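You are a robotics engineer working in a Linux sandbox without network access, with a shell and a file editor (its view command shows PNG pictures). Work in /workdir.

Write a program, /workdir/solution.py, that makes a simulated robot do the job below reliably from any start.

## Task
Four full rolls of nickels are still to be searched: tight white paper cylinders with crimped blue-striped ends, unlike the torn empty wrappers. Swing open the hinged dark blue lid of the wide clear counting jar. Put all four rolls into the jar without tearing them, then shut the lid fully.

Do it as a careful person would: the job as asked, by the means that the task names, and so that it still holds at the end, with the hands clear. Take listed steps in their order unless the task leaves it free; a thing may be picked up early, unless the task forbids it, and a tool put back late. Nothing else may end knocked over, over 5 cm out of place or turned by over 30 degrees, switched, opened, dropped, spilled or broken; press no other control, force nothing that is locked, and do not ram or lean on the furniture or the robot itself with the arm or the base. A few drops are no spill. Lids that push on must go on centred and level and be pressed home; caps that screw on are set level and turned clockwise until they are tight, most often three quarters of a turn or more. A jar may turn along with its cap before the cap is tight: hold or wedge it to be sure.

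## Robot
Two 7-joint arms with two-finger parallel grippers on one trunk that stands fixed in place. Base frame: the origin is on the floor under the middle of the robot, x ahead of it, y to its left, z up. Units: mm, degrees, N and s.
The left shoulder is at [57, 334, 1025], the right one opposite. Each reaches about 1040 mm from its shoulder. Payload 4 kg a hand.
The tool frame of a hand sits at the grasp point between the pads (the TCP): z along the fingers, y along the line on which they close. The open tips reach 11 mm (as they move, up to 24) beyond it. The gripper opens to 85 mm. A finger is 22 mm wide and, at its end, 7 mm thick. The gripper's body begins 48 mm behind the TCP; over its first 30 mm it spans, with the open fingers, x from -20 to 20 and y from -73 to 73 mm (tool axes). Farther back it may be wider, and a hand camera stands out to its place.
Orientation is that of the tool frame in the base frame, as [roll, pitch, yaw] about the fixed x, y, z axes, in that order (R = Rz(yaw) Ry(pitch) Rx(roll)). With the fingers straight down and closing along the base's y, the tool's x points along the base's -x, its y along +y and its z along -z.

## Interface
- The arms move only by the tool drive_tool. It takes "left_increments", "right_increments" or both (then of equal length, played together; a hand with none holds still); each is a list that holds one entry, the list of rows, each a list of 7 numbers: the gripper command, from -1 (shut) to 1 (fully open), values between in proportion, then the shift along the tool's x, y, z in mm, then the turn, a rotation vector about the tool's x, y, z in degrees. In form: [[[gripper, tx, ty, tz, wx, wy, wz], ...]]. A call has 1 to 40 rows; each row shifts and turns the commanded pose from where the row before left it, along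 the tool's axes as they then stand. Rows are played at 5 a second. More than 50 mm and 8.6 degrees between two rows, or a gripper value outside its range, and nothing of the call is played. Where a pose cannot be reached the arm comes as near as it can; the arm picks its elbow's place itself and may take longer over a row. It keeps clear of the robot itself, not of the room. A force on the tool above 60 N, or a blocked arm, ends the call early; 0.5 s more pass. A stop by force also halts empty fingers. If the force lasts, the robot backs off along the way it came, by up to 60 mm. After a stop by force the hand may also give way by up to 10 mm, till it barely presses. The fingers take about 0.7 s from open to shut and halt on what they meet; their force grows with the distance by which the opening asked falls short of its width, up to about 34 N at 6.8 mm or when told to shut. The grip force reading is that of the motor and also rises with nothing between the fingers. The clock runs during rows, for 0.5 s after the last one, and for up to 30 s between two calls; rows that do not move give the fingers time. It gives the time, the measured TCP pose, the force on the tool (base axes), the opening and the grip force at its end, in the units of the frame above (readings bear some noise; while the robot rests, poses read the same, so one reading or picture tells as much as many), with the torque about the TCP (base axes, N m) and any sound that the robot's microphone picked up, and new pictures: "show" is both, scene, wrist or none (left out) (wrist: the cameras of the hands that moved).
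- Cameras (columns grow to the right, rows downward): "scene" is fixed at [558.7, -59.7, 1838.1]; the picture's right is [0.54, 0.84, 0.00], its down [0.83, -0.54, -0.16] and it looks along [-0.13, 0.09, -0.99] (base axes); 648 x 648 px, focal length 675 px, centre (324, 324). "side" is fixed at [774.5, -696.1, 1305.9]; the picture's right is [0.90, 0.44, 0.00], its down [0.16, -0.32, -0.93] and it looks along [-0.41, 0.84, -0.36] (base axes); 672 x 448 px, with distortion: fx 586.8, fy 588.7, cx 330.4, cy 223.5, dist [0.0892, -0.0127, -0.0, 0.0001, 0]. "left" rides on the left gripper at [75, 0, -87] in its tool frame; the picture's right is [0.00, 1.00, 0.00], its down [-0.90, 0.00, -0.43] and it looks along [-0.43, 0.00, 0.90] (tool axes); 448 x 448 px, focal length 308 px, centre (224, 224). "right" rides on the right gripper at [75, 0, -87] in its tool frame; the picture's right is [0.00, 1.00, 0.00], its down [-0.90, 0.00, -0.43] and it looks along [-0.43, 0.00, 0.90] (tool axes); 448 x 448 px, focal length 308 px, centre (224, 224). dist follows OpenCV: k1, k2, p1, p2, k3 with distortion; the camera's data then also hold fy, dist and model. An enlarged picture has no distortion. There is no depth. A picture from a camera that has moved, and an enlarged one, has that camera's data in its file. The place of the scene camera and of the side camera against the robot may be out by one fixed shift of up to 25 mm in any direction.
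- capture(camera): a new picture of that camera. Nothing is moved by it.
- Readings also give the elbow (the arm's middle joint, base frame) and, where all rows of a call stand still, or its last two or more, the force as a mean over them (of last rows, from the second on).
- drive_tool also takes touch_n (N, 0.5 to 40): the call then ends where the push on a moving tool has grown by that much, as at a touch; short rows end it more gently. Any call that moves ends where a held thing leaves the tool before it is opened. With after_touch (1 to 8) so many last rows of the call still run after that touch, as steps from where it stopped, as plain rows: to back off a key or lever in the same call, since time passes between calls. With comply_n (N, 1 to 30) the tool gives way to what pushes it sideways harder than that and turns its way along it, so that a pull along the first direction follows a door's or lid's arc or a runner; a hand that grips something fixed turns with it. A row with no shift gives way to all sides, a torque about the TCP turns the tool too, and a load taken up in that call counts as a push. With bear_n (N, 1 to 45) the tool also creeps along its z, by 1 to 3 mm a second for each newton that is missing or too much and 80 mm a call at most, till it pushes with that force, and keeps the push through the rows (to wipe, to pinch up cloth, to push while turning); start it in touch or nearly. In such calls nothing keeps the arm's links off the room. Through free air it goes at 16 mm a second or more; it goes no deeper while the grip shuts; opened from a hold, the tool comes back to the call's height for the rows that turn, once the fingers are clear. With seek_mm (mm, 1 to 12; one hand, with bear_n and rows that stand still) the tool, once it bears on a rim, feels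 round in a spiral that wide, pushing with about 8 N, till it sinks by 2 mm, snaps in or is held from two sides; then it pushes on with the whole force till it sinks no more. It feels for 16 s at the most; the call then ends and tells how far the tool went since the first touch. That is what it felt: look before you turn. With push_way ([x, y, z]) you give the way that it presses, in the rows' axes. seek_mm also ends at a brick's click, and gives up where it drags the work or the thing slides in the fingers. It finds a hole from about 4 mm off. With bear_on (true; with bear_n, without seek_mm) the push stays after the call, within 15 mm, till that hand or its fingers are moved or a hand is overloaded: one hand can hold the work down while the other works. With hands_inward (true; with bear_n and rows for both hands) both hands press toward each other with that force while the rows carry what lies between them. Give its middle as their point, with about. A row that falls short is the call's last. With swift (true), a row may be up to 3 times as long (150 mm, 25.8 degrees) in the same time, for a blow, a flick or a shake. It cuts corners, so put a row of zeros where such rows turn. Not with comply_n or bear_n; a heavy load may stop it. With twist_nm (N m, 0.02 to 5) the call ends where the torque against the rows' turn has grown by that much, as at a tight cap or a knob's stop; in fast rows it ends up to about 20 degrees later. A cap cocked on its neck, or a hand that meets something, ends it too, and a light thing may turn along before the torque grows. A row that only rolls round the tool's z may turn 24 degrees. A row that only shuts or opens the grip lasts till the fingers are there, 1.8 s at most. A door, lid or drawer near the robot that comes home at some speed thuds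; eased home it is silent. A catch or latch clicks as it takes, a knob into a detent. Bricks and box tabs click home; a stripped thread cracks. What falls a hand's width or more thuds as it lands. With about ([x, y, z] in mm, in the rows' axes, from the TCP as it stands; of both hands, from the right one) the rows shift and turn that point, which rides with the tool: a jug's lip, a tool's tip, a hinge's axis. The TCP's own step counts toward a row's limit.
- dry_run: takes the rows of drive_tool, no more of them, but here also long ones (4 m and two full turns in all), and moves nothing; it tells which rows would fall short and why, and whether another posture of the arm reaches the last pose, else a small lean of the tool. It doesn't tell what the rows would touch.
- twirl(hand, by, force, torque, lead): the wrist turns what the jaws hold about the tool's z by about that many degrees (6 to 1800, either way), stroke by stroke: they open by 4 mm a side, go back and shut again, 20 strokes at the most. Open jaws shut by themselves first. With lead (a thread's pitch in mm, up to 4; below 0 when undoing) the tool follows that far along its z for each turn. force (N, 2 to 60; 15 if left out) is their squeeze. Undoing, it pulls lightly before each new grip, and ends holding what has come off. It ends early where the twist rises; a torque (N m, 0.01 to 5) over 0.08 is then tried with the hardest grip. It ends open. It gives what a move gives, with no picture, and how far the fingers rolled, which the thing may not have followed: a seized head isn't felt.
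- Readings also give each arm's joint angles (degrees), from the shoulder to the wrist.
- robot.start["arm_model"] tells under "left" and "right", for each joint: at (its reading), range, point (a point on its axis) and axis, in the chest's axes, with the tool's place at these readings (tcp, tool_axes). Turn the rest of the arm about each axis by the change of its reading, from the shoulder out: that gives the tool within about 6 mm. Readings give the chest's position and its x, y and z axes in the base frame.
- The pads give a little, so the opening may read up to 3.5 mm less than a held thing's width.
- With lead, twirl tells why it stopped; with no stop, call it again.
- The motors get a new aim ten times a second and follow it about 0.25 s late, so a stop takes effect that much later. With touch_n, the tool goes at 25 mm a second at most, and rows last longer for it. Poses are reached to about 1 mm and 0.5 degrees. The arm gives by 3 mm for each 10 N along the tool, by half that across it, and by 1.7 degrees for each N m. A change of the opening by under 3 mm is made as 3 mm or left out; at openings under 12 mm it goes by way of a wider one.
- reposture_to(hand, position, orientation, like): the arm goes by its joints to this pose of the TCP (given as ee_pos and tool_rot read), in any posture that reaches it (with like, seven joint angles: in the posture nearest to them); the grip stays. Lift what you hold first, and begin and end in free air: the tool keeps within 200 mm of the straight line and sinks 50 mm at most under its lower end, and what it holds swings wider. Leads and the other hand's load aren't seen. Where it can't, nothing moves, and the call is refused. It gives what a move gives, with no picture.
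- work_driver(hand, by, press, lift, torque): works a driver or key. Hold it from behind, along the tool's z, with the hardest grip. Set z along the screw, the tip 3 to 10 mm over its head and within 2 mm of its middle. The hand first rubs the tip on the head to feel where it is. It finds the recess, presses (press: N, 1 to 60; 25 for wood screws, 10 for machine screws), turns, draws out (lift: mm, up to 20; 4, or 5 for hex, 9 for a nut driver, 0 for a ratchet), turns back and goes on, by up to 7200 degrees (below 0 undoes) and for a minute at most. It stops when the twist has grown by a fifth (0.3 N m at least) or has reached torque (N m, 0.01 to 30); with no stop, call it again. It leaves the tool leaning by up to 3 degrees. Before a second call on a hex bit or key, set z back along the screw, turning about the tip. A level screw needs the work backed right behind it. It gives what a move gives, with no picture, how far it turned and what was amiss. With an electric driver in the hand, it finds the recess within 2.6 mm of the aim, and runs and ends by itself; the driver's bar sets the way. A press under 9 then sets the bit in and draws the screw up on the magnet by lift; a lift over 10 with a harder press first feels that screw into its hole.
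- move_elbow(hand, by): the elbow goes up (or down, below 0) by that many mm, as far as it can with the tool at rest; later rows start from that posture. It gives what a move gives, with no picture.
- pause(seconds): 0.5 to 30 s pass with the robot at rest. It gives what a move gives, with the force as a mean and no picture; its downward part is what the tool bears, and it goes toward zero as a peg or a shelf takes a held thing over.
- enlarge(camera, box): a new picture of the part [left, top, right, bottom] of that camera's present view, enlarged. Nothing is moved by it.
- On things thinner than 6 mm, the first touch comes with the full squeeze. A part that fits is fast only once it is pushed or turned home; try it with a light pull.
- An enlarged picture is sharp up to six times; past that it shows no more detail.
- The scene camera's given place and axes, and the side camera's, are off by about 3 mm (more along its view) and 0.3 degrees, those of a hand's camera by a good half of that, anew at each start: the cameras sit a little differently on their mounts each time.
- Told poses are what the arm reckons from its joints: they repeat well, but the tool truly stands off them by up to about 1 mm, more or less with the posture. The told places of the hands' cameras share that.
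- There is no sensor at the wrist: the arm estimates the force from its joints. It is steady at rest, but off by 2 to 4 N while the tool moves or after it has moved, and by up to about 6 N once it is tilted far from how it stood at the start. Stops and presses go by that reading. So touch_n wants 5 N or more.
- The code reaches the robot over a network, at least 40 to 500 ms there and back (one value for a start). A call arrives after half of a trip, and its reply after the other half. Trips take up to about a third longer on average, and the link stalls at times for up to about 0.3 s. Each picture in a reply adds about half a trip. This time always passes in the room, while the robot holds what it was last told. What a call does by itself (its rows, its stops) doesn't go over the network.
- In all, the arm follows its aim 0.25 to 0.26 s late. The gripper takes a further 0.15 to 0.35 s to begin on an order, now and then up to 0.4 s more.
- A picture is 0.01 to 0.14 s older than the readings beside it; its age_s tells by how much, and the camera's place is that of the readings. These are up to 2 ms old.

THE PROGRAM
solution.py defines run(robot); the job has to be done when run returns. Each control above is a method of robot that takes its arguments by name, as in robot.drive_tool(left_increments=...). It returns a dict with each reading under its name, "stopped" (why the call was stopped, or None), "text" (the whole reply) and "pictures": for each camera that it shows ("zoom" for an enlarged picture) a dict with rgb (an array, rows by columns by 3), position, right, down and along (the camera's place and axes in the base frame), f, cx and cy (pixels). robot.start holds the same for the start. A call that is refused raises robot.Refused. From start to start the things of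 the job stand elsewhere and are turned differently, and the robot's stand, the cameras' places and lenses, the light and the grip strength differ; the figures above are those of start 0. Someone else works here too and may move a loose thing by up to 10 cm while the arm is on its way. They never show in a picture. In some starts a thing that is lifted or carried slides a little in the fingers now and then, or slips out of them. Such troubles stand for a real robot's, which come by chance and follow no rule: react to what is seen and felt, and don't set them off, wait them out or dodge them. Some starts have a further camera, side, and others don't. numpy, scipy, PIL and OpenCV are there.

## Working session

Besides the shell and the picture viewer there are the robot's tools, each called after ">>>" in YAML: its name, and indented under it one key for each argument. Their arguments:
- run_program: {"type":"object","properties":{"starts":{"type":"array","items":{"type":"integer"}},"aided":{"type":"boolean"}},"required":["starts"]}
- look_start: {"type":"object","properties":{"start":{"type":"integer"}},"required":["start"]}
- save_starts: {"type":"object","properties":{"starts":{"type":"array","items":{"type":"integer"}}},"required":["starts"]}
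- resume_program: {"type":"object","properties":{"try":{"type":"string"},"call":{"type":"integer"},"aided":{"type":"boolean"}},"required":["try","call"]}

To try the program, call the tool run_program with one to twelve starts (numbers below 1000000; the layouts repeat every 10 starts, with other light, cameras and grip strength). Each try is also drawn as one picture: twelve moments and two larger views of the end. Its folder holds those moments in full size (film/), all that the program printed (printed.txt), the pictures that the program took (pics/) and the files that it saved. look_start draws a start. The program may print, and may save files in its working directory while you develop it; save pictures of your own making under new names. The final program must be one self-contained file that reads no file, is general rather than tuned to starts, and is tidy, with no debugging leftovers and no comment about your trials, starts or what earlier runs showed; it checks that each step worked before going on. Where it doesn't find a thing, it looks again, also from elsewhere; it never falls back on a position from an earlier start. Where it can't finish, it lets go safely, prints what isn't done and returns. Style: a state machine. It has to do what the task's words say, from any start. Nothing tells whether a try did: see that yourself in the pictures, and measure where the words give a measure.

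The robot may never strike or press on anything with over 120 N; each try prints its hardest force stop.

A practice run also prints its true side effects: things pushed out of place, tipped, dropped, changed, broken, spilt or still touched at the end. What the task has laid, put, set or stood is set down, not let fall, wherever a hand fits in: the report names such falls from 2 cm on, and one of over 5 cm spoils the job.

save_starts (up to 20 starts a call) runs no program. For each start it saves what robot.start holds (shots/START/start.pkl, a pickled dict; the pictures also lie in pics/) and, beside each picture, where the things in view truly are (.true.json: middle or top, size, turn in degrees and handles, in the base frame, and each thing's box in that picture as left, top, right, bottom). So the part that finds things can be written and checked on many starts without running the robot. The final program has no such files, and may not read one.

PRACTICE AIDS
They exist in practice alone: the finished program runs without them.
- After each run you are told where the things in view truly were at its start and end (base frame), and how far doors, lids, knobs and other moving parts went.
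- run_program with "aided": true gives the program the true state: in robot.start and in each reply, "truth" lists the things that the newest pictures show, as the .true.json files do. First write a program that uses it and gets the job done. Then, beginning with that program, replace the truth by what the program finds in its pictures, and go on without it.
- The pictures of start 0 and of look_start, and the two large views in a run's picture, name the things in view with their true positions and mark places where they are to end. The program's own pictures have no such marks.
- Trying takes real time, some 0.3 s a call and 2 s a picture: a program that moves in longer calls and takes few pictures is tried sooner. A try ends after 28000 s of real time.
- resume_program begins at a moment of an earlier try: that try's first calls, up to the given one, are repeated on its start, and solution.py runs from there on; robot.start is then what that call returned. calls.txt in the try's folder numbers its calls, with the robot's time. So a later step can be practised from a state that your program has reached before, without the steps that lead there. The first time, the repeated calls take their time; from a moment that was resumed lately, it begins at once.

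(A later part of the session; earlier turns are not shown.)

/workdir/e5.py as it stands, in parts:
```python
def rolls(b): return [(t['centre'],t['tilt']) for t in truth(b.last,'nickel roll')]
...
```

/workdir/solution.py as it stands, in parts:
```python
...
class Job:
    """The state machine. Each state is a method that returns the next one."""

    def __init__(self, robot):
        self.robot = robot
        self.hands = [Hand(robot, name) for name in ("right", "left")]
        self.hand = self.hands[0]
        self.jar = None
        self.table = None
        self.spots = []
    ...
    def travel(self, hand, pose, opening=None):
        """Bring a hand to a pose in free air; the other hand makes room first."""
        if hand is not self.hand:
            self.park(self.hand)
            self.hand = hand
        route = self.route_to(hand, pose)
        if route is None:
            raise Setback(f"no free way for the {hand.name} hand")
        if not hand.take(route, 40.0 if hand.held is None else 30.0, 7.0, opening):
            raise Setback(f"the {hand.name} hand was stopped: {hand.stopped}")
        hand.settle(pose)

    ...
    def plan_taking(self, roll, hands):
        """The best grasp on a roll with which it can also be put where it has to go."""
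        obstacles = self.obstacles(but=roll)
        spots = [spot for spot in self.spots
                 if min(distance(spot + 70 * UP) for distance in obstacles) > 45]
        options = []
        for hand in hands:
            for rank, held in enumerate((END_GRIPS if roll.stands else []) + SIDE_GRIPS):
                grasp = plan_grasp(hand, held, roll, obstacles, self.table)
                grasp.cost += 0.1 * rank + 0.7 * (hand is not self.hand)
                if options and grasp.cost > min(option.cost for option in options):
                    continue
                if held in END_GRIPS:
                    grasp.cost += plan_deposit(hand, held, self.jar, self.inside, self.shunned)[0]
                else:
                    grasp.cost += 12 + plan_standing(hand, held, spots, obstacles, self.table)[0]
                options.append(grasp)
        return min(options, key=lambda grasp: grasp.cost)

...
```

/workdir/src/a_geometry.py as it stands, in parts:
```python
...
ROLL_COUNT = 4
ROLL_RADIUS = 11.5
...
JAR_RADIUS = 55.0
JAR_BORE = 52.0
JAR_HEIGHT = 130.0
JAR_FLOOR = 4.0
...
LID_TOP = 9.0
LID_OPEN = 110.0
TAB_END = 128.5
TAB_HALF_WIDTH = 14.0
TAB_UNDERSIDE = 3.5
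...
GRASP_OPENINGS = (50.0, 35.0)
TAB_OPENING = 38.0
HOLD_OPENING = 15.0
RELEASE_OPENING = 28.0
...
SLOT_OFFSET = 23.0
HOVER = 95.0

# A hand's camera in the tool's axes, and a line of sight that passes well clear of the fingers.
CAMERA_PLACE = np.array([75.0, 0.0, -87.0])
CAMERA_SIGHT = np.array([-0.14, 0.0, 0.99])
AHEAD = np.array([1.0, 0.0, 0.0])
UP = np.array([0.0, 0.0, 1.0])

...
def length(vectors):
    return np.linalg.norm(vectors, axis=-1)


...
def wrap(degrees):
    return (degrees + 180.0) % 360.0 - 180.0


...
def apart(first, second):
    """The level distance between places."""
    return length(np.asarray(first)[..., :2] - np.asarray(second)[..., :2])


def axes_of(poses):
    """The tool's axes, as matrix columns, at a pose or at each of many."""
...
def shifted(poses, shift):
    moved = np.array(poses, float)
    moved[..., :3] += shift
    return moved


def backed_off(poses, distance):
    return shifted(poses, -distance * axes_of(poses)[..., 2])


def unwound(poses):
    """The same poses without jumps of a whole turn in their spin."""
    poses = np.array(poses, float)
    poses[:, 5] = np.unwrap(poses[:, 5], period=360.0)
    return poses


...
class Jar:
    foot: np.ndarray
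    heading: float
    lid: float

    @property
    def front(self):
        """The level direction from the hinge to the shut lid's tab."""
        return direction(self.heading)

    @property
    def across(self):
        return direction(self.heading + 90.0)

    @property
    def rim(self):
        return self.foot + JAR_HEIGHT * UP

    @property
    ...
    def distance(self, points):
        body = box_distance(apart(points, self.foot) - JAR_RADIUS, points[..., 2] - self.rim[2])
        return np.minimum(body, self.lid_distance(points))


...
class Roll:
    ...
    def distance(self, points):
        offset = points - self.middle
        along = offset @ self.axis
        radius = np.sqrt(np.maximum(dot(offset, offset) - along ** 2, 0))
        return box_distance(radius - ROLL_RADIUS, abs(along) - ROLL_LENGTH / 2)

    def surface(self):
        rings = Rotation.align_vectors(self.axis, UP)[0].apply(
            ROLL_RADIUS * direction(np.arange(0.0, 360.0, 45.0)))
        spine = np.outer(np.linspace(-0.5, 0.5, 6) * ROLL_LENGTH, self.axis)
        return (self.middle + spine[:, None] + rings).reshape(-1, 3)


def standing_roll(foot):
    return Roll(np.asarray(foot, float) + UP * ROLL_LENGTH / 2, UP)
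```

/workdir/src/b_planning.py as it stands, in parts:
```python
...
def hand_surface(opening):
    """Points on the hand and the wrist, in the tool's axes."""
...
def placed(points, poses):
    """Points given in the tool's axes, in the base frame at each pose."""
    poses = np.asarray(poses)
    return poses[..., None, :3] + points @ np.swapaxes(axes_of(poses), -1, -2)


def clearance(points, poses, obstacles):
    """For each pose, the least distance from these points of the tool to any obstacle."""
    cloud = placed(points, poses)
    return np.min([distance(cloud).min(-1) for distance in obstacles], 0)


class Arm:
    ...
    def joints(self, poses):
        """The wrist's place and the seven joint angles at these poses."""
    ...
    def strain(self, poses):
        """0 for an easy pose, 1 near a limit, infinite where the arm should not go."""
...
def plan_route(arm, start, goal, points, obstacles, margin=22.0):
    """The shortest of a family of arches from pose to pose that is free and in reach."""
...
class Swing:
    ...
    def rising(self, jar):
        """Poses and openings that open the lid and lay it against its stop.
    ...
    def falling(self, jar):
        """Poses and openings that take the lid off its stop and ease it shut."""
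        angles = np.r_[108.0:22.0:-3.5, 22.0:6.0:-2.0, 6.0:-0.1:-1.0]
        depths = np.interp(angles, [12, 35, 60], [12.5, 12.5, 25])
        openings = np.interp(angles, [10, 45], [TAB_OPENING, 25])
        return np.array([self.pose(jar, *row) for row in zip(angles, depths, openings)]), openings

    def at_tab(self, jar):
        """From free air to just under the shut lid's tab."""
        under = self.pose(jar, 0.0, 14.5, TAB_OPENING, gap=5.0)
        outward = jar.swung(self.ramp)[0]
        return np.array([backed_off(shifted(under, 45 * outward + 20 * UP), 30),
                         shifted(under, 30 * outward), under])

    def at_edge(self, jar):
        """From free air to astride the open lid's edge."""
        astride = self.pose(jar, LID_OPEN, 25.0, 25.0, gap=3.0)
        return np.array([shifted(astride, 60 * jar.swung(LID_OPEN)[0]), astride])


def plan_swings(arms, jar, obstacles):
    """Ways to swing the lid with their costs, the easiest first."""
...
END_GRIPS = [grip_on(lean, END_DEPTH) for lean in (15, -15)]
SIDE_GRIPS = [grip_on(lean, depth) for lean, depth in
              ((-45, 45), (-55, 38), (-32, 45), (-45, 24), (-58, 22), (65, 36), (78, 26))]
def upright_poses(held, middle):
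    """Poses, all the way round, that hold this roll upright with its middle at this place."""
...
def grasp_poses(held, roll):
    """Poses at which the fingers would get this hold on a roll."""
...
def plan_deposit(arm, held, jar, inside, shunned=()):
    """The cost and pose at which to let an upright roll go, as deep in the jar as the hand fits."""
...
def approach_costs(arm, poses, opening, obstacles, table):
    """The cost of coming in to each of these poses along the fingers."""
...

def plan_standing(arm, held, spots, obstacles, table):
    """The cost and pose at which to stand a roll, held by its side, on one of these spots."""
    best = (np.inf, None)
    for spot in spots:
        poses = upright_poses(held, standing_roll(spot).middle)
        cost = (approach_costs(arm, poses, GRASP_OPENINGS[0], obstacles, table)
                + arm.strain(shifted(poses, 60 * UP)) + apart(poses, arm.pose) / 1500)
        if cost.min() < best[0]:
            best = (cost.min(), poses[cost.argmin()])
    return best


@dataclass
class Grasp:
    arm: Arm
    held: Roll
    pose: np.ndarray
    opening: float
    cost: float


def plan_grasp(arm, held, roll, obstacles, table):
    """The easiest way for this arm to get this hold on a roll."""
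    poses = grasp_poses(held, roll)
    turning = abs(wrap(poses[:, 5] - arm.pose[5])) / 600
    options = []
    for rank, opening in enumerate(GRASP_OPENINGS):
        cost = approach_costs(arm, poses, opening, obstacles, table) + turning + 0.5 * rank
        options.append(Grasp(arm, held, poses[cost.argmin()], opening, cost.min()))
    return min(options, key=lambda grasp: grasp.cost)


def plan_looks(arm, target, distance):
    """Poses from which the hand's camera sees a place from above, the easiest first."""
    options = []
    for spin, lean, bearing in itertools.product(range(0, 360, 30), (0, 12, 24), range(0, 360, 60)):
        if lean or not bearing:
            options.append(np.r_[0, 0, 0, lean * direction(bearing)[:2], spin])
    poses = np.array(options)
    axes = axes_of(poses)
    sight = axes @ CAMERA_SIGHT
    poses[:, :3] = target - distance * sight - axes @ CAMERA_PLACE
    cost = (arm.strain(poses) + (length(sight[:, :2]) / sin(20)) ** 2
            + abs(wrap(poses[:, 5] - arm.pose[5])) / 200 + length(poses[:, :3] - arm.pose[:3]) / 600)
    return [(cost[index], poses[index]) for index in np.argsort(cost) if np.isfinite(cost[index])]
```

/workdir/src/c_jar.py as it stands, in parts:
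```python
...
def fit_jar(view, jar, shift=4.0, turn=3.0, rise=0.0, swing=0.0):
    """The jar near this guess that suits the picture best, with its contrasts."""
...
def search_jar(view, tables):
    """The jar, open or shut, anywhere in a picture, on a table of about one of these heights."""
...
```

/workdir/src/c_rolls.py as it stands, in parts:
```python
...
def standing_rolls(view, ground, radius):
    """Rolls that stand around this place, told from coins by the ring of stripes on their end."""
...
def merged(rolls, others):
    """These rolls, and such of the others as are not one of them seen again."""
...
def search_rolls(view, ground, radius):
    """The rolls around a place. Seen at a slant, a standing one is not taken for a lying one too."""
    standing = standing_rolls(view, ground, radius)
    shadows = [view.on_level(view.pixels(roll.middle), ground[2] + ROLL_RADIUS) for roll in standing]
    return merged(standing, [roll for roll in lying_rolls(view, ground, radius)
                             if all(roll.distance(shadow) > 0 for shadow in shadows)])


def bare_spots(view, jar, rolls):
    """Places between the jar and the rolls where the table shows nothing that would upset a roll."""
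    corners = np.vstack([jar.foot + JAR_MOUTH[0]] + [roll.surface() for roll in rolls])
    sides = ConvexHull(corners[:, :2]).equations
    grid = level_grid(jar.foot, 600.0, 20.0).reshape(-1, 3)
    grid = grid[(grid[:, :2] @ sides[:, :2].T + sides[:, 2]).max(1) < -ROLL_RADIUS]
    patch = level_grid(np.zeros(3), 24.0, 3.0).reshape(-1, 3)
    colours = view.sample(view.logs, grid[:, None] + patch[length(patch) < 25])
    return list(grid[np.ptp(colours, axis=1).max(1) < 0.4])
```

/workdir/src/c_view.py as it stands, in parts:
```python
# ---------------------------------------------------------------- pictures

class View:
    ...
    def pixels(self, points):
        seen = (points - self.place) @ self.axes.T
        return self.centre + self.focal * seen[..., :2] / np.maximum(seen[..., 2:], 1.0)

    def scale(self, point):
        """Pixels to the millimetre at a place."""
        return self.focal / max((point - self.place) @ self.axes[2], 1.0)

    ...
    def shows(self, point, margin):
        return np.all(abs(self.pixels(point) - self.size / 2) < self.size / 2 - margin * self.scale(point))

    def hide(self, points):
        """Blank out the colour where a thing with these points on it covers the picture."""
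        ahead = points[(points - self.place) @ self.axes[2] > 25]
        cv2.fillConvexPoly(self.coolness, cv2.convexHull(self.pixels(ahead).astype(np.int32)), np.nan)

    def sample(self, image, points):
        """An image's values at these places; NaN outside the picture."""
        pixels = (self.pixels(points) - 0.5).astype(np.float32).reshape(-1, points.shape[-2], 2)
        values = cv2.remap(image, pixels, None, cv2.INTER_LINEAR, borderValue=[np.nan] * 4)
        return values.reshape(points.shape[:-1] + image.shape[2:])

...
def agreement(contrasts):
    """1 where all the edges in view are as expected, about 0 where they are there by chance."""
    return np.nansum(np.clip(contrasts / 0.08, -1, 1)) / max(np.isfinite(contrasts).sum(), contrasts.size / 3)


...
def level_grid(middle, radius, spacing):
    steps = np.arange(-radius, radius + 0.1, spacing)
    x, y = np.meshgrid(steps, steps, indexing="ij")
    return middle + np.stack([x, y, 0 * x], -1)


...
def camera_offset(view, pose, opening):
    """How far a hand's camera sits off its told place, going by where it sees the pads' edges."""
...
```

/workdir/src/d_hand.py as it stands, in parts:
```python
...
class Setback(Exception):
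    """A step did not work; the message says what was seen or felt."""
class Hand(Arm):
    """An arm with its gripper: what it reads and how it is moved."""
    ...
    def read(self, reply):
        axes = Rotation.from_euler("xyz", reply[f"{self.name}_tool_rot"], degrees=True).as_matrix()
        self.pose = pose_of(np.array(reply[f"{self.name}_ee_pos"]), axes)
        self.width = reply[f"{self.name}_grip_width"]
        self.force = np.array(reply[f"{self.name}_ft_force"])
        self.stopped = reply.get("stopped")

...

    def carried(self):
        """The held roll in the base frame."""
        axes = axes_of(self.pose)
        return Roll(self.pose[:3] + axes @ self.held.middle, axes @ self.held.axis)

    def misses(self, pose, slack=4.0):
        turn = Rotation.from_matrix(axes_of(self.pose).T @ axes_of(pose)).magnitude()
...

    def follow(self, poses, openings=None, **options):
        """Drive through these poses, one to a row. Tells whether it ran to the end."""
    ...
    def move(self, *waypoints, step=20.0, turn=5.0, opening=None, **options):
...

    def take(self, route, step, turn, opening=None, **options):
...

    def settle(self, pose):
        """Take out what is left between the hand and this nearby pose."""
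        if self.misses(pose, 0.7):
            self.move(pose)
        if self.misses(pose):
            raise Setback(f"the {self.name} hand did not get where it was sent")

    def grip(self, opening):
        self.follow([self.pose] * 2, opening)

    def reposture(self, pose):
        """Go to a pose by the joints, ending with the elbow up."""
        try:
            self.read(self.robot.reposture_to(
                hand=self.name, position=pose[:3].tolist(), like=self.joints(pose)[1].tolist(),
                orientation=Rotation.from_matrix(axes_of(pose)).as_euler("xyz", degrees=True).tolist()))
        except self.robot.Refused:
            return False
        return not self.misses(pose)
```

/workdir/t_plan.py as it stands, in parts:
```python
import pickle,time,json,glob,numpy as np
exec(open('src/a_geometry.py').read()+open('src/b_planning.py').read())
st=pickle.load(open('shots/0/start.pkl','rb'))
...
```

View /workdir/v/z.png

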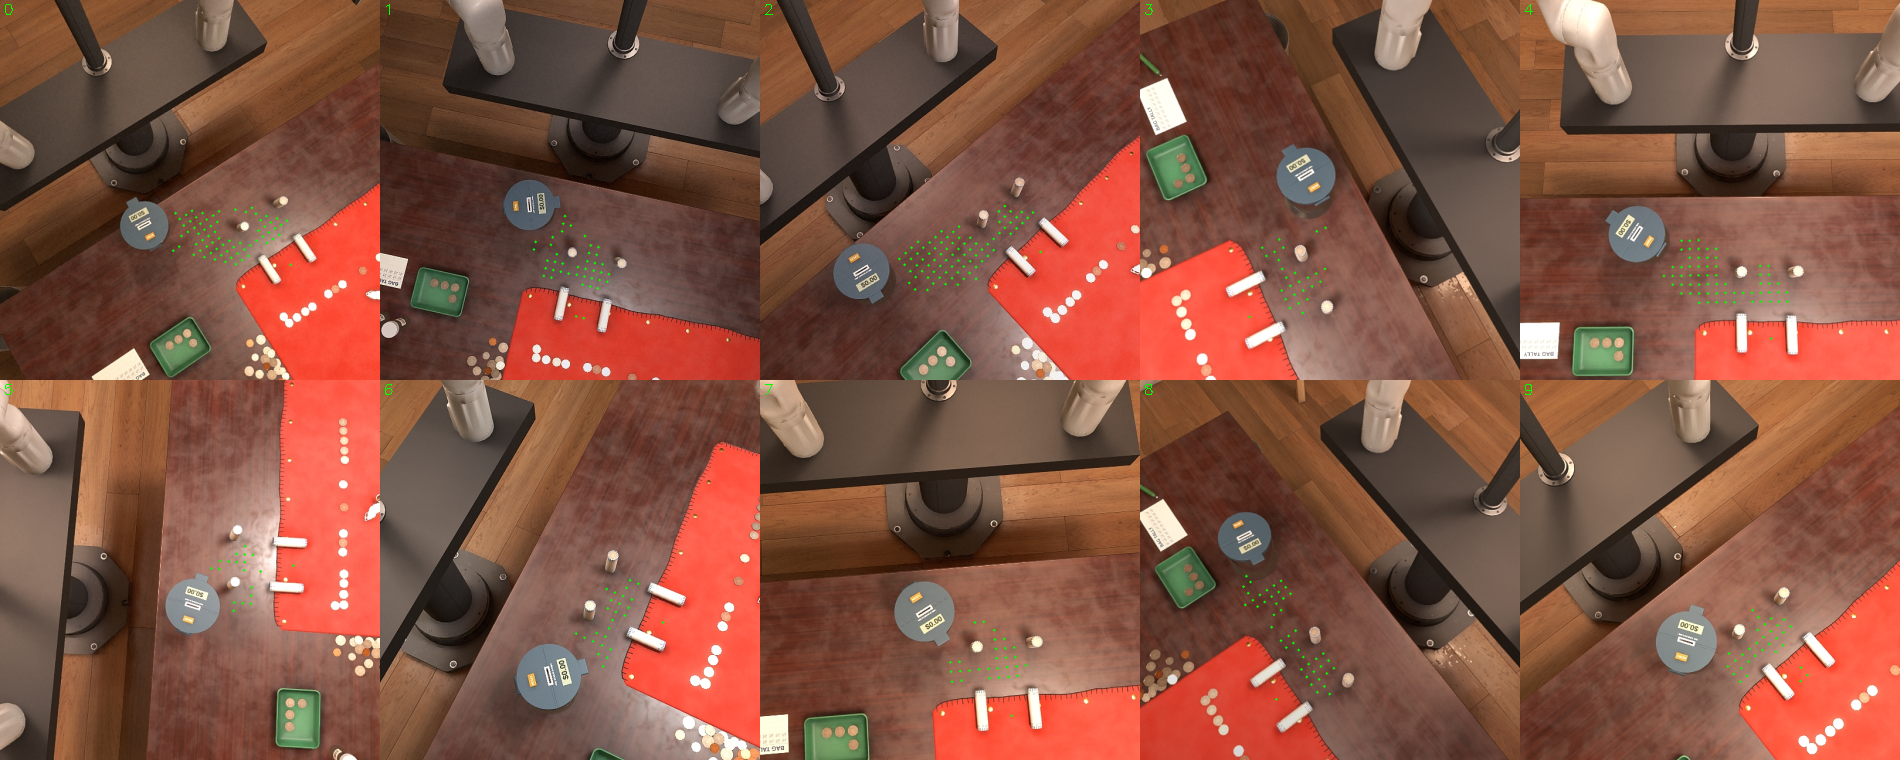

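```bash
cd /workdir && python - <<'E'
s=open('src/c_rolls.py').read()
s=s.replace('''    return list(grid[np.ptp(colours, axis=1).max(1) < 0.4])
''','''    tints = view.sample(view.coolness, grid)
    return list(grid[(np.ptp(colours, axis=1).max(1) < 0.4) & (abs(tints - np.nanmedian(tints)) < 0.4)])
''')
open('src/c_rolls.py','w').write(s)

s=open('src/b_planning.py').read()
s=s.replace('''        angles = np.r_[108.0:22.0:-3.5, 22.0:6.0:-2.0, 6.0:-0.1:-1.0]''','''        angles = np.r_[jar.lid - 2:22.0:-3.5, 22.0:6.0:-2.0, 6.0:-0.1:-1.0]''')
a=s.index('def plan_standing'); b=s.index('def plan_looks')
s=s[:a]+'''def plan_standing(arm, held, spots, obstacles, table):
    """The cost and pose at which to stand a held roll on one of these (spot, cost) pairs."""
    best = (np.inf, None)
    for spot, spot_cost in spots:
        if spot_cost < best[0]:
            poses = upright_poses(held, standing_roll(spot).middle)
            cost = (spot_cost + approach_costs(arm, poses, GRASP_OPENINGS[0], obstacles, table)
                    + arm.strain(shifted(poses, 60 * UP)))
            if cost.min() < best[0]:
                best = (cost.min(), poses[cost.argmin()])
    return best


@dataclass
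class Grasp:
    arm: Arm
    held: Roll
    pose: np.ndarray
    opening: float
    cost: float


def plan_grasp(arm, held, roll, obstacles, table, shunned=()):
    """The easiest way for this arm to get this hold on a roll, unlike the poses that have failed."""
    poses = grasp_poses(held, roll)
    bother = abs(wrap(poses[:, 5] - arm.pose[5])) / 600
    for pose in shunned:
        bother += 3 * (pose_gaps(poses, pose) < 40)
    options = []
    for rank, opening in enumerate(GRASP_OPENINGS):
        cost = approach_costs(arm, poses, opening, obstacles, table) + bother + 0.5 * rank
        options.append(Grasp(arm, held, poses[cost.argmin()], opening, cost.min()))
    return min(options, key=lambda grasp: grasp.cost)


'''+s[b:]
s=s.replace('''        astride = self.pose(jar, LID_OPEN, 25.0, 25.0, gap=3.0)
        return np.array([shifted(astride, 60 * jar.swung(LID_OPEN)[0]), astride])''','''        angle = jar.lid if jar.is_open else LID_OPEN
        astride = self.pose(jar, angle, 25.0, 25.0, gap=3.0)
        return np.array([shifted(astride, 60 * jar.swung(angle)[0]), astride])''')
open('src/b_planning.py','w').write(s)

s=open('src/a_geometry.py').read()
s=s.replace('''def unwound(poses):''','''def pose_gaps(poses, pose):
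    """How unlike a pose each of these is, in millimetres plus degrees."""
    return (length(poses[:, :3] - pose[:3]) + length(poses[:, 3:5] - pose[3:5])
            + abs(wrap(poses[:, 5] - pose[5])))


def unwound(poses):''')
s=s.replace('''    @property
    def front(self):''','''    @property
    def is_open(self):
        return self.lid > 95.0

    @property
    def front(self):''')
open('src/a_geometry.py','w').write(s)

s=open('src/d_hand.py').read()
s=s.replace('''    def carried(self):''','''    def hide_in(self, view):
        """Blank out the fingers, and what they hold, in a picture of this hand's camera."""
        points = hand_surface(self.width)
        points = points[(points[:, 2] > -75) & (abs(points[:, 0]) < 21)]
        for side in (-1, 1):
            view.hide(placed(points[side * points[:, 1] > 0], self.pose))
        if self.held is not None:
            view.hide(self.carried().surface())

    def carried(self):''')
s=s.replace('''    def settle(self, pose):
        """Take out what is left between the hand and this nearby pose."""
        if self.misses(pose, 0.7):
            self.move(pose)
        if self.misses(pose):
            raise Setback(f"the {self.name} hand did not get where it was sent")
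''','''    def insist(self, ran):
        """Make sure that a move ran to its end and that the hand still has what it held."""
        if self.held is not None and not self.holds:
            raise Setback(f"the roll slipped out of the {self.name} hand")
        if not ran:
            raise Setback(f"the {self.name} hand fell short: {self.stopped or 'out of reach'}")

    def go(self, *waypoints, **options):
        """Move through free air, and end exactly at the last pose."""
        self.insist(self.move(*waypoints, **options))
        self.settle(waypoints[-1])

    def settle(self, pose):
        """Take out what is left between the hand and this nearby pose."""
        if self.misses(pose, 0.7):
            self.move(pose)
        self.insist(not self.misses(pose))
''')
s=s.replace('''        self.follow([self.pose] * 2, opening)
''','''        self.follow([self.pose] * 2, opening)

    def release(self, opening):
        self.grip(opening)
        self.held = None
''')
open('src/d_hand.py','w').write(s)
E
cat > src/e_job.py <<'E'
# ---------------------------------------------------------------- the job

class Job:
    """The state machine. Each state is a method that returns the next one."""

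    def __init__(self, robot):
        self.robot = robot
        self.hands = [Hand(robot, name) for name in ("right", "left")]
        self.hand = self.hands[0]
        self.offsets = {"scene": np.zeros(3)}
        self.overview = None       # the scene picture in which the jar was first found
        self.table = None
        self.jar = None
        self.rolls = []            # rolls believed to be outside the jar
        self.inside = []           # rolls last seen standing in it
        self.count = 0             # rolls seen in it or let go in it
        self.searched = False      # no roll has gone astray since the last search
        self.spots = []            # bare places on which a roll can stand
        self.roll = None           # the roll that is being fetched
        self.doubted = None        # where the last check before a touch failed
        self.way_out = None        # the pose to draw back to if the present step fails
        self.empty_places = []
        self.failed_grasps = []
        self.failed_slots = []
        self.swings = 0
        self.setbacks = 0

    def run(self):
        state = self.get_ready
        for _ in range(MOST_STATES):
            try:
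                state = state()
            except (Setback, self.robot.Refused) as setback:
                print(f"{state.__name__}: {setback}")
                self.setbacks += 1
                state = self.recover
            if state is None or self.setbacks > MOST_SETBACKS:
                break
        self.withdraw()
        self.report()

    # ------------------------------------------------------------ moving

    def obstacles(self, but=None):
        things = [] if self.jar is None else [self.jar]
        return [thing.distance for thing in things + self.rolls if thing is not but]

    def above(self, height):
        return lambda points: points[..., 2] - height

    def travel(self, hand, pose, opening=None):
        """Bring a hand to a pose in free air; the other hand makes room first."""
        if hand is not self.hand:
            self.park()
            self.hand = hand
        floor = placed(hand.surface, [hand.pose, pose])[..., 2].min() - 20.0
        floor = floor - 40.0 if self.table is None else min(floor, self.table + 50.0)
        route = plan_route(hand, hand.pose, pose, hand.surface, self.obstacles() + [self.above(floor)])
        if route is None:
            raise Setback(f"no free way for the {hand.name} hand")
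        hand.insist(hand.take(route, 40.0 if hand.held is None else 30.0, 7.0, opening))
        hand.settle(pose)

    def park(self):
        """Take the working hand out of the way and out of the scene camera's view."""
        hand = self.hand
        if hand.misses(hand.rest):
            try:
                self.travel(hand, hand.rest)
            except Setback:
                hand.unwind()

    def draw_back(self):
        """Leave the step that failed by the way the hand came, and note a roll that has slipped."""
        hand = self.hand
        if hand.held is not None and not hand.holds:
            below = standing_roll(np.r_[hand.carried().middle[:2], self.table])
            self.rolls = merged(self.rolls, self.outside([below]))
            self.searched = False
            hand.release(RELEASE_OPENING)
        if hand.held is None and hand.opening < RELEASE_OPENING:
            hand.grip(RELEASE_OPENING)
        if self.way_out is not None:
            hand.move(self.way_out, step=10.0)
        self.way_out = None

    def withdraw(self):
        """Set down whatever is still held and take the hands clear."""
        for step in (self.draw_back, self.stand_up, self.lower_and_release, self.park):
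            try:
                if self.hand.held is not None or step in (self.draw_back, self.park):
                    step()
            except (Setback, self.robot.Refused) as setback:
                print(f"{step.__name__}: {setback}")

    def lower_and_release(self):
        hand = self.hand
        start, drop = hand.pose, hand.carried().surface()[:, 2].min() - self.table
        hand.move(shifted(start, -(drop + 5.0) * UP), step=5.0, touch_n=6.0)
        hand.release(RELEASE_OPENING)
        hand.move(start)

    def report(self):
        shut = self.jar is not None and self.jar.lid < LID_AJAR
        if self.jar is None:
            print("Not done: the jar was not found.")
        elif self.count >= ROLL_COUNT and shut:
            print("Done: all four rolls are in the jar and its lid is shut.")
        else:
            print(f"Not done: {self.count} of {ROLL_COUNT} rolls are known to be in the jar,"
                  f" and its lid is {'shut' if shut else 'not shut'}.")

    # ------------------------------------------------------------ looking

    def capture(self, camera):
        return View(self.robot.capture(camera=camera)["pictures"][camera], self.offsets[camera])

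    def close_up(self, camera, view, place, radius):
        """An enlarged picture of the part of a camera's view around a place."""
        half = min(radius * view.scale(place), view.size.min() / 2)
        middle = np.clip(view.pixels(place), half, view.size - half)
        box = np.r_[middle - half, middle + half].round().astype(int).tolist()
        return View(self.robot.enlarge(camera=camera, box=box)["pictures"]["zoom"], self.offsets[camera])

    def hand_view(self, place=None, radius=None):
        """A picture from the working hand, or a close-up, with the hand itself blanked out."""
        view = self.capture(self.hand.name)
        if place is not None:
            view = self.close_up(self.hand.name, view, place, radius)
        self.hand.hide_in(view)
        return view

    def look_at(self, place, distance):
        """Bring the handiest camera over a place. Tells whether one could get there."""
        hands = self.hands if self.hand.held is None else [self.hand]
        options = [(cost + 1.5 * (hand is not self.hand), hand, pose)
                   for hand in hands for cost, pose in plan_looks(hand, place, distance)]
        for _, hand, pose in sorted(options, key=lambda option: option[0])[:40]:
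            if clearance(hand.surface, pose, self.obstacles() + [self.above(place[2])]) > 25.0:
                self.travel(hand, pose)
                return True
        return False

    def places_in_reach(self, height):
        """A coarse grid over the table in front of the robot, from its middle outward."""
        middle = np.r_[self.hand.trunk[:2], height] + 620.0 * AHEAD
        grid = level_grid(middle, 360.0, 180.0).reshape(-1, 3)
        return sorted(grid[abs(grid[:, 0] - middle[0]) < 200], key=lambda place: apart(place, middle))

    def outside(self, rolls):
        return [roll for roll in rolls if apart(roll.middle, self.jar.foot) > JAR_RADIUS]

    def checked(self, passed, place):
        """Whether to go on after a check. A failed one is heeded once: a look from above then decides."""
        again = self.doubted is not None and apart(self.doubted, place) < 5.0
        self.doubted = None if passed or again else place
        return passed or again

    def jar_in_place(self):
        """Check, just before touching the jar, that it has not been moved."""
        seen, contrasts = fit_jar(self.hand_view(), self.jar, shift=3.0, turn=0.0)
        passed = agreement(np.hstack(contrasts)) > 0.33 and apart(seen.foot, self.jar.foot) < 6.0
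        if passed:
            self.jar = replace(self.jar, foot=(seen.foot + self.jar.foot) / 2)
        return self.checked(passed, self.jar.foot)

    def sight_roll(self, view, radius):
        """Update the rolls around the one being fetched, and return it if it is there."""
        seen = self.outside(search_rolls(view, np.r_[self.roll.middle[:2], self.table], radius))
        others = [roll for roll in self.rolls if roll is not self.roll]
        self.rolls = merged(seen, others)
        new = [roll for roll in seen if all(apart(roll.middle, other.middle) > 15.0 for other in others)]
        return min(new, key=lambda roll: apart(roll.middle, self.roll.middle), default=None)

    # ------------------------------------------------------------ choosing

    def choose_swing(self):
        """The easiest way to swing the lid; after one that failed, the next one."""
        options = plan_swings(self.hands, self.jar, self.obstacles(but=self.jar) + [self.above(self.table)])
        if not options:
            raise Setback("neither hand can swing the lid")
        return options[min(3 * self.swings, len(options) - 1)][1]

    def deposit_costs(self):
        return {(hand, held): plan_deposit(hand, held, self.jar, self.inside, self.failed_slots)[0]
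                for hand in self.hands for held in END_GRIPS}

    def standing_spots(self, roll, deposit_costs):
        """Free spots for a roll, each with the cost of getting it there and on into the jar."""
        obstacles, options = self.obstacles(but=roll), []
        for spot in sorted(self.spots, key=lambda spot: apart(spot, roll.middle)):
            if (all(apart(spot, other) > 45.0 for other, _ in options)
                    and min(distance(spot + ROLL_RADIUS * UP) for distance in obstacles) > 45.0):
                onward = min(cost + plan_grasp(hand, held, standing_roll(spot), obstacles, self.table).cost
                             for (hand, held), cost in deposit_costs.items())
                options.append((spot, onward + apart(spot, roll.middle) / 200))
        return sorted(options, key=lambda option: option[1])

    def choose_grasp(self, roll):
        """The best grasp on a roll with which it can also be put where it has to go."""
        obstacles, deposit_costs = self.obstacles(but=roll), self.deposit_costs()
        grasps = []
        for hand, (rank, held) in itertools.product(self.hands, enumerate(END_GRIPS + SIDE_GRIPS)):
            if roll.stands or held in SIDE_GRIPS:
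                grasp = plan_grasp(hand, held, roll, obstacles, self.table, self.failed_grasps)
                grasps.append(replace(grasp, cost=grasp.cost + 0.1 * rank + 0.7 * (hand is not self.hand)))
        cost, best = min(((grasp.cost + deposit_costs.get((grasp.arm, grasp.held), np.inf), grasp)
                          for grasp in grasps), key=lambda option: option[0])
        if cost > RESTAND_COST:
            spots = self.standing_spots(roll, deposit_costs)
            for grasp in sorted(grasps, key=lambda grasp: grasp.cost):
                if spots and grasp.cost + RESTAND_COST + spots[0][1] < cost:
                    rest = RESTAND_COST + plan_standing(grasp.arm, grasp.held, spots, obstacles, self.table)[0]
                    if grasp.cost + rest < cost:
                        cost, best = grasp.cost + rest, grasp
        if np.isinf(cost):
            raise Setback("neither hand can take the roll to the jar")
        return best

    # ------------------------------------------------------------ states

    def get_ready(self):
        """Calibrate each hand's camera on its own fingers, and clear the view of the table."""
        for hand in self.hands:
            self.offsets[hand.name] = np.zeros(3)
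            self.offsets[hand.name] = camera_offset(self.capture(hand.name), hand.pose, hand.width)
        for hand in self.hands:
            hand.unwind()
        return self.find_jar

    def find_jar(self):
        tables = self.hand.trunk[2] + TABLE_LEVELS if self.table is None else [self.table]
        self.park()
        self.overview = self.capture("scene")
        jar = search_jar(self.overview, tables)
        for place in self.places_in_reach(max(tables) + JAR_HEIGHT):
            if jar is None and self.look_at(place, 320.0):
                self.overview = None
                jar = search_jar(self.hand_view(), tables)
        if jar is None:
            raise Setback("the jar is nowhere to be seen")
        if self.jar is not None and not jar.is_open:
            self.swings += self.jar.is_open
        self.jar = jar
        return self.inspect_jar

    def inspect_jar(self):
        """Measure the jar from above, and see how its lid stands and what is in it."""
        if not self.look_at(self.jar.rim, 320.0):
            raise Setback("no camera gets over the jar")
        first = self.table is None
        jar = search_jar(self.hand_view(), self.jar.foot[2] + np.array([-20, 20] if first else [0]))
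        if jar is None:
            self.setbacks += 1
            return self.find_jar if self.hand.held is None else self.stand_up
        if apart(jar.foot, self.jar.foot) > 40.0:
            self.jar = jar
            return self.inspect_jar
        view = self.hand_view(jar.rim, 150.0)
        if first:
            jar = fit_jar(view, jar, rise=4.0)[0]
            self.table = jar.foot[2]
            if self.overview is not None:
                self.offsets["scene"] = self.overview.axes @ (jar.foot - self.jar.foot)
        swung = fit_jar(view, jar, swing=4.0)[0]
        self.jar = swung if abs(swung.lid - jar.lid) > LID_AJAR else fit_jar(view, jar)[0]
        self.rolls = self.outside(self.rolls)
        if self.jar.is_open:
            seen = standing_rolls(view, self.jar.foot + JAR_FLOOR * UP, JAR_BORE)
            self.inside = [roll for roll in seen if apart(roll.middle, self.jar.foot) < JAR_BORE]
            self.count = max(self.count, len(self.inside))
        return self.decide

    def decide(self):
        if self.hand.held is not None:
            return self.put_in_jar if self.jar.is_open else self.stand_up
        if len(self.inside) >= ROLL_COUNT:
            self.rolls = []
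        elif not self.searched and len(self.inside) + len(self.rolls) < ROLL_COUNT:
            return self.find_rolls
        if self.rolls:
            return self.inspect_roll if self.jar.is_open else self.open_lid
        if self.jar.is_open:
            return self.shut_lid
        return self.open_lid if self.jar.lid > LID_AJAR else None

    def find_rolls(self):
        """Search the table with the scene camera and then, if that is not enough, with a hand's."""
        def add(view, place):
            found = [roll for roll in self.outside(search_rolls(view, place, 135.0))
                     if sum(apart(roll.middle, empty) < 15.0 for empty in self.empty_places) < 2]
            self.rolls = merged(self.rolls, found)

        self.park()
        scene, self.rolls = self.capture("scene"), []
        for place in self.places_in_reach(self.table):
            if len(self.inside) + len(self.rolls) < ROLL_COUNT and scene.shows(place, -100.0):
                add(self.close_up("scene", scene, place + 40 * UP, 145.0), place)
        for place in self.places_in_reach(self.table):
            if self.count + len(self.rolls) < ROLL_COUNT and self.look_at(place, 400.0):
                add(self.hand_view(place + 40 * UP, 135.0), place)
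        self.spots += bare_spots(scene, self.jar, self.rolls)
        self.searched = True
        return self.decide

    def open_lid(self):
        swing = self.choose_swing()
        hand = swing.arm
        self.travel(hand, swing.at_tab(self.jar)[0], TAB_OPENING)
        if not self.jar_in_place():
            return self.inspect_jar
        self.swings += 1
        _, self.way_out, under = entry = swing.at_tab(self.jar)
        hand.go(entry[1], step=10.0)
        hand.insist(hand.move(under, step=5.0, touch_n=8.0))
        hand.settle(under)
        self.jar = replace(self.jar, lid=LID_OPEN)
        self.swing_lid(*swing.rising(self.jar))
        hand.grip(GRASP_OPENINGS[0])
        hand.go(swing.at_edge(self.jar)[0])
        return self.confirm_swing(self.jar.lid)

    def shut_lid(self):
        swing = self.choose_swing()
        hand = swing.arm
        self.travel(hand, swing.at_edge(self.jar)[0], GRASP_OPENINGS[0])
        if not self.jar_in_place():
            return self.inspect_jar
        self.swings += 1
        self.way_out, astride = swing.at_edge(self.jar)
        hand.go(astride, step=10.0)
        poses, openings = swing.falling(self.jar)
        hand.grip(openings[0])
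        self.swing_lid(poses, openings)
        self.jar = replace(self.jar, lid=0.0)
        clear, beside, under = swing.at_tab(self.jar)
        hand.go(under, step=1.5)
        hand.go(beside, clear)
        return self.confirm_swing(self.jar.lid)

    def swing_lid(self, poses, openings):
        hand = self.hand
        ran = hand.follow(poses, openings)
        self.way_out = None if ran else backed_off(hand.pose, 60.0)
        hand.insist(ran)

    def confirm_swing(self, wanted):
        """Look whether the lid stands as it should now."""
        state = self.inspect_jar()
        if abs(self.jar.lid - wanted) <= (LID_OPEN - 95.0 if wanted else LID_AJAR):
            self.swings = 0
            return state
        raise Setback(f"the lid stands at {self.jar.lid:.0f} degrees")

    def inspect_roll(self):
        """Look from above at the next roll: a standing one first, and the nearest to the jar."""
        self.roll = min(self.rolls, key=lambda roll: (
            sum(apart(pose, roll.middle) < 40 for pose in self.failed_grasps) // 2,
            not roll.stands, apart(roll.middle, self.jar.foot)))
        place = self.roll.middle
        if not self.look_at(self.roll.top, 290.0):
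            self.failed_grasps.append(np.r_[place, 0, 0, 0])
            raise Setback("no camera gets over the roll")
        self.roll = self.sight_roll(self.hand_view(place, 125.0), 120.0)
        if self.roll is None:
            self.empty_places.append(place)
            self.searched = False
            return self.decide
        return self.take_roll if apart(self.roll.middle, place) < 50.0 else self.inspect_roll

    def take_roll(self):
        roll = self.roll
        self.failed_grasps.append(np.r_[roll.middle, 0, 0, 0])
        grasp = self.choose_grasp(roll)
        hand, self.failed_grasps[-1] = grasp.arm, grasp.pose
        self.travel(hand, backed_off(grasp.pose, HOVER), grasp.opening)
        seen = self.sight_roll(self.hand_view(roll.middle, 80.0), 70.0)
        passed = seen is not None and apart(seen.middle, roll.middle) < 8.0 and abs(seen.axis @ roll.axis) > 0.98
        if not self.checked(passed, roll.middle):
            self.failed_grasps.pop()
            self.rolls = merged(self.rolls, [roll] if seen is None else [])
            return self.inspect_roll
        roll = seen if passed else roll
        self.rolls = merged([roll], self.rolls)
        poses = grasp_poses(grasp.held, roll)
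        pose, self.way_out = poses[pose_gaps(poses, grasp.pose).argmin()], hand.pose
        hand.go(backed_off(pose, 50.0 if roll.stands else 35.0))
        if hand.move(pose, step=5.0, touch_n=8.0):
            hand.settle(pose)
        hand.insist(not hand.misses(pose))
        hand.grip(HOLD_OPENING)
        if not hand.holds:
            hand.grip(grasp.opening)
            raise Setback(f"the fingers did not shut on a roll")
        hand.held = grasp.held
        self.rolls.remove(roll)
        self.failed_grasps.pop()
        if roll.stands:
            self.spots.append(np.r_[roll.middle[:2], self.table])
        hand.go(shifted(pose, 25.0 * UP), step=8.0)
        self.way_out = None
        return self.put_in_jar

    def stand_up(self):
        """Stand the held roll on a bare spot, from which it can be taken by its end."""
        hand = self.hand
        spots = self.standing_spots(hand.carried(), self.deposit_costs())
        _, pose = plan_standing(hand, hand.held, [(spot, min(cost, 50.0)) for spot, cost in spots],
                                self.obstacles(), self.table)
        if pose is None:
            raise Setback("there is no spot for the roll")
        self.travel(hand, shifted(pose, 30.0 * UP))
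        self.way_out = backed_off(hand.pose, HOVER)
        hand.go(shifted(pose, 12.0 * UP))
        hand.move(shifted(pose, -10.0 * UP), step=1.5, touch_n=6.0)
        self.roll = standing_roll(np.r_[hand.carried().middle[:2], self.table])
        self.rolls.append(self.roll)
        hand.release(GRASP_OPENINGS[0])
        hand.go(backed_off(hand.pose, HOVER))
        self.way_out = None
        return self.inspect_roll if self.jar.is_open else self.inspect_jar

    def put_in_jar(self):
        hand = self.hand
        if hand.held not in END_GRIPS:
            return self.stand_up
        _, pose = plan_deposit(hand, hand.held, self.jar, self.inside, self.failed_slots)
        if pose is None:
            return self.stand_up
        foot = self.jar.foot
        self.travel(hand, shifted(pose, 130.0 * UP))
        if not self.jar_in_place():
            return self.inspect_jar
        pose = shifted(pose, self.jar.foot - foot)
        self.way_out = shifted(pose, 130.0 * UP)
        hand.settle(self.way_out)
        hand.move(pose, step=5.0, touch_n=7.0)
        if hand.holds and hand.misses(pose, 22.0):
            self.failed_slots.append(hand.carried().middle)
            raise Setback("the roll met something on its way into the jar")
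        self.count += 1
        hand.release(RELEASE_OPENING)
        hand.go(shifted(hand.pose, 70.0 * UP), step=12.0)
        self.way_out, self.failed_slots, self.searched = None, [], False
        return self.inspect_jar

    def recover(self):
        self.draw_back()
        if len(self.offsets) <= len(self.hands):
            return self.get_ready
        if self.hand.held is None:
            self.park()
        return self.find_jar if self.table is None else self.inspect_jar


def run(robot):
    Job(robot).run()
E
python - <<'E'
s=open('/workdir/src/d_hand.py').read()
a=s.index('    def reposture(self, pose):')
s=s[:a]+'''    def unwind(self):
        """Rise, then go to the rest pose by the joints, ending with the elbow up."""
        self.move(shifted(self.pose, UP * max(self.rest[2] - self.pose[2], 0)))
        orientation = Rotation.from_matrix(axes_of(self.rest)).as_euler("xyz", degrees=True)
        self.read(self.robot.reposture_to(hand=self.name, position=self.rest[:3].tolist(),
                                          orientation=orientation.tolist(),
                                          like=self.joints(self.rest)[1].tolist()))
        self.insist(not self.misses(self.rest))


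'''
open('/workdir/src/d_hand.py','w').write(s)
s=open('/workdir/src/a_geometry.py').read()
s=s.replace("LID_OPEN = 110.0\n","LID_OPEN = 110.0\nLID_AJAR = 4.0\n").replace("HOVER = 95.0\n","""HOVER = 95.0

TABLE_LEVELS = np.arange(-450.0, -100.0, 75.0)  # heights to try, from the chest
RESTAND_COST = 12.0  # what standing a roll up and taking it anew counts for in planning
MOST_SETBACKS = 14
MOST_STATES = 200
""")
open('/workdir/src/a_geometry.py','w').write(s)
E
cat > src/z_log.py <<'E'


import pickle,builtins,inspect,time
LOG=open('log.txt','w',buffering=1)
np.set_printoptions(suppress=True,precision=1,linewidth=200)
def print(*a,**k):
    builtins.print(*a,file=LOG,**k)
    if not str(a[0]).startswith((' ','>')): builtins.print(str(a[0])[:110])
class Proxy:
    def __init__(s, r): s.r=r; s.start=r.start; s.Refused=r.Refused; s.n=0; s.truth=[]; s.clock=0; s.seen={}
    def __getattr__(s, k):
        f=getattr(s.r,k)
        def g(**a):
            r=f(**a); s.n+=1; s.clock=r.get('clock',s.clock)
            for p in r.get('pictures',{}).values(): p['truth']=r.get('truth'); p['call']=s.n; s.truth=r.get('truth') or []
            if 'heard' in r['text']: print('   HEARD', s.n, r['text'][r['text'].find('heard'):][:60].split('\n')[0])
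            if r.get('stopped'): print('   STOP', s.n, r['stopped'])
            if 'out of reach' in r['text']: print('   REACH', s.n)
            return r
        return g
_V=View
class View(_V):
    def __init__(s,p,offset=(0,0,0)):
        super().__init__(p,offset)
        h=JOB.hand
        pickle.dump(dict(p,rgb=cv2.imencode('.png',np.asarray(p['rgb'])[...,::-1])[1],offset=np.array(offset),tag=JOB.tag,hand=h.name,pose=h.pose,width=h.width,held=None if h.held is None else (h.held.middle,h.held.axis)),open('view_%03d_%s.pkl'%(p['call'],JOB.tag),'wb'))
def tr(n): return [t for t in JOB.robot.truth if t['name']==n]
def logged(name):
    f=getattr(Job,name)
    def g(self,*a):
        self.tag=name; t0=time.process_time()
        print('>',name,self.robot.n,round(self.robot.clock),self.hand.name[0])
        r=f(self,*a)
        if name=='inspect_jar' and self.jar is not None:
            j=self.jar; J=tr('counting jar')
            print('   jar',j.foot,round(j.heading,1),round(j.lid,1),'in',len(self.inside),self.count,*(['err',j.foot+65*UP-J[0]['centre'],'tilt',J[0]['tilt'],[t['tilt'] for t in tr('nickel roll') if apart(t['centre'],j.foot)<55]] if J else []))
        if name in('find_rolls','inspect_roll'): print('   rolls',[(r.middle.round().tolist()[:2],'S' if r.stands else 'L') for r in self.rolls])
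        if time.process_time()-t0>8: print('   cpu',round(time.process_time()-t0))
        return r
    g.__name__=name; setattr(Job,name,g)
for n in 'get_ready find_jar inspect_jar find_rolls open_lid shut_lid inspect_roll take_roll stand_up put_in_jar recover withdraw'.split(): logged(n)
_c=Job.checked
def checked(self,passed,place):
    r=_c(self,passed,place)
    if not passed: print('   CHECK failed',place,'goes on' if r else '')
    return r
Job.checked=checked
_g=Job.choose_grasp
def choose_grasp(self,roll):
    g=_g(self,roll); print('   grasp',g.arm.name,(END_GRIPS+SIDE_GRIPS).index(g.held),g.pose,g.opening,round(g.cost,1)); return g
Job.choose_grasp=choose_grasp
def run(robot):
    global JOB
    JOB=Job(Proxy(robot)); JOB.run()
E
cat > build.sh <<'E'
#!/bin/bash
cd /workdir/src && cat a_geometry.py b_planning.py c_view.py c_jar.py c_rolls.py d_hand.py e_job.py "$@" > ../solution.py && python -m py_compile ../solution.py && wc -l ../solution.py
E
chmod +x build.sh; ./build.sh z_log.py; du -sh runs; df -h /workdir | tail -1
```

```text
1542 ../solution.py
708M	runs
/dev/vda        252G  2.2G   79G   3% /
```

>>> run_program:
  starts: [10,13]
  aided: true

```text
start 10: the program ran to its end; ended at 385 s after 195 calls; force stops 0; side effects: none; picture: runs/014_start10/film.png
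truly, at the start (base frame, mm): counting jar lid middle [447.0, -128.0, 897.0], turned to -0.0 degrees (shut 0.0, open 110.0); nickel roll middle [710.0, 81.0, 774.0], turned -90.0 degrees; counting jar middle [448.0, -128.0, 825.0], turned -95.0 degrees; nickel roll middle [715.0, 191.0, 774.0], turned -90.0 degrees; nickel roll middle [580.0, 80.0, 800.0], turned -90.0 degrees; nickel roll middle [580.0, 200.0, 800.0], turned -90.0 degrees; jar reset button middle [478.0, -131.0, 904.0], slid to -0.0 (shut 0.0, open 2.0)
truly, at the end (base frame, mm): counting jar lid middle [448.0, -128.0, 897.0], turned to -0.0 degrees (shut 0.0, open 110.0); nickel roll middle [433.0, -144.0, 804.0], turned 43.0 degrees; counting jar middle [449.0, -128.0, 825.0], turned -94.0 degrees; nickel roll middle [469.0, -113.0, 804.0], turned -165.0 degrees; nickel roll middle [434.0, -111.0, 804.0], turned -45.0 degrees; nickel roll middle [464.0, -141.0, 804.0], turned 150.0 degrees
truly, parts that move: counting jar lid turns from 0 (shut) to 110 (open) degrees: -0 at the start, -0 to 110 on the way, -0 at the end; jar reset button slides from 0 (shut) to 2 (open) mm: -0 at the start, -0 to -0 on the way, -0 at the end; left coin feeler slides from 0 (shut) to 5 (open) mm: -0 at the start, -0 to -0 on the way, -0 at the end; right coin feeler slides from 0 (shut) to 5 (open) mm: -0 at the start, -0 to -0 on the way, -0 at the end; small loupe lens turns from 0 (shut) to -170 (open) degrees: -0 at the start, -0 to -0 on the way, -0 at the end
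Done: all four rolls are in the jar and its lid is shut.

start 13: the program ran to its end; ended at 406 s after 189 calls; force stops 0; side effects: none; picture: runs/014_start13/film.png
truly, at the start (base frame, mm): counting jar lid middle [408.0, -88.0, 897.0], turned to -0.0 degrees (shut 0.0, open 110.0); nickel roll middle [610.0, 31.0, 774.0], turned -90.0 degrees; counting jar middle [408.0, -87.0, 825.0], turned 6.0 degrees; nickel roll middle [615.0, 141.0, 774.0], turned -90.0 degrees; nickel roll middle [480.0, 30.0, 800.0], turned -90.0 degrees; nickel roll middle [480.0, 150.0, 800.0], turned -90.0 degrees; crimped wrapper end middle [480.0, 150.0, 833.0], turned -90.0 degrees; jar reset button middle [405.0, -57.0, 904.0], slid to -0.0 (shut 0.0, open 2.0); crimped wrapper end middle [480.0, 30.0, 833.0], turned -90.0 degrees; crimped wrapper end middle [582.0, 141.0, 774.0], turned -90.0 degrees; crimped wrapper end middle [577.0, 31.0, 774.0], turned -90.0 degrees
truly, at the end (base frame, mm): counting jar lid middle [408.0, -88.0, 897.0], turned to -0.0 degrees (shut 0.0, open 110.0); nickel roll middle [424.0, -68.0, 804.0], turned -10.0 degrees; counting jar middle [408.0, -87.0, 825.0], turned 6.0 degrees; nickel roll middle [394.0, -104.0, 804.0], turned 17.0 degrees; nickel roll middle [390.0, -72.0, 804.0], turned 120.0 degrees; nickel roll middle [424.0, -101.0, 804.0], turned -105.0 degrees
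truly, parts that move: counting jar lid turns from 0 (shut) to 110 (open) degrees: -0 at the start, -0 to 110 on the way, -0 at the end; jar reset button slides from 0 (shut) to 2 (open) mm: -0 at the start, -0 to -0 on the way, -0 at the end; left coin feeler slides from 0 (shut) to 5 (open) mm: -0 at the start, -0 to -0 on the way, -0 at the end; right coin feeler slides from 0 (shut) to 5 (open) mm: -0 at the start, -0 to -0 on the way, -0 at the end
Done: all four rolls are in the jar and its lid is shut.
```

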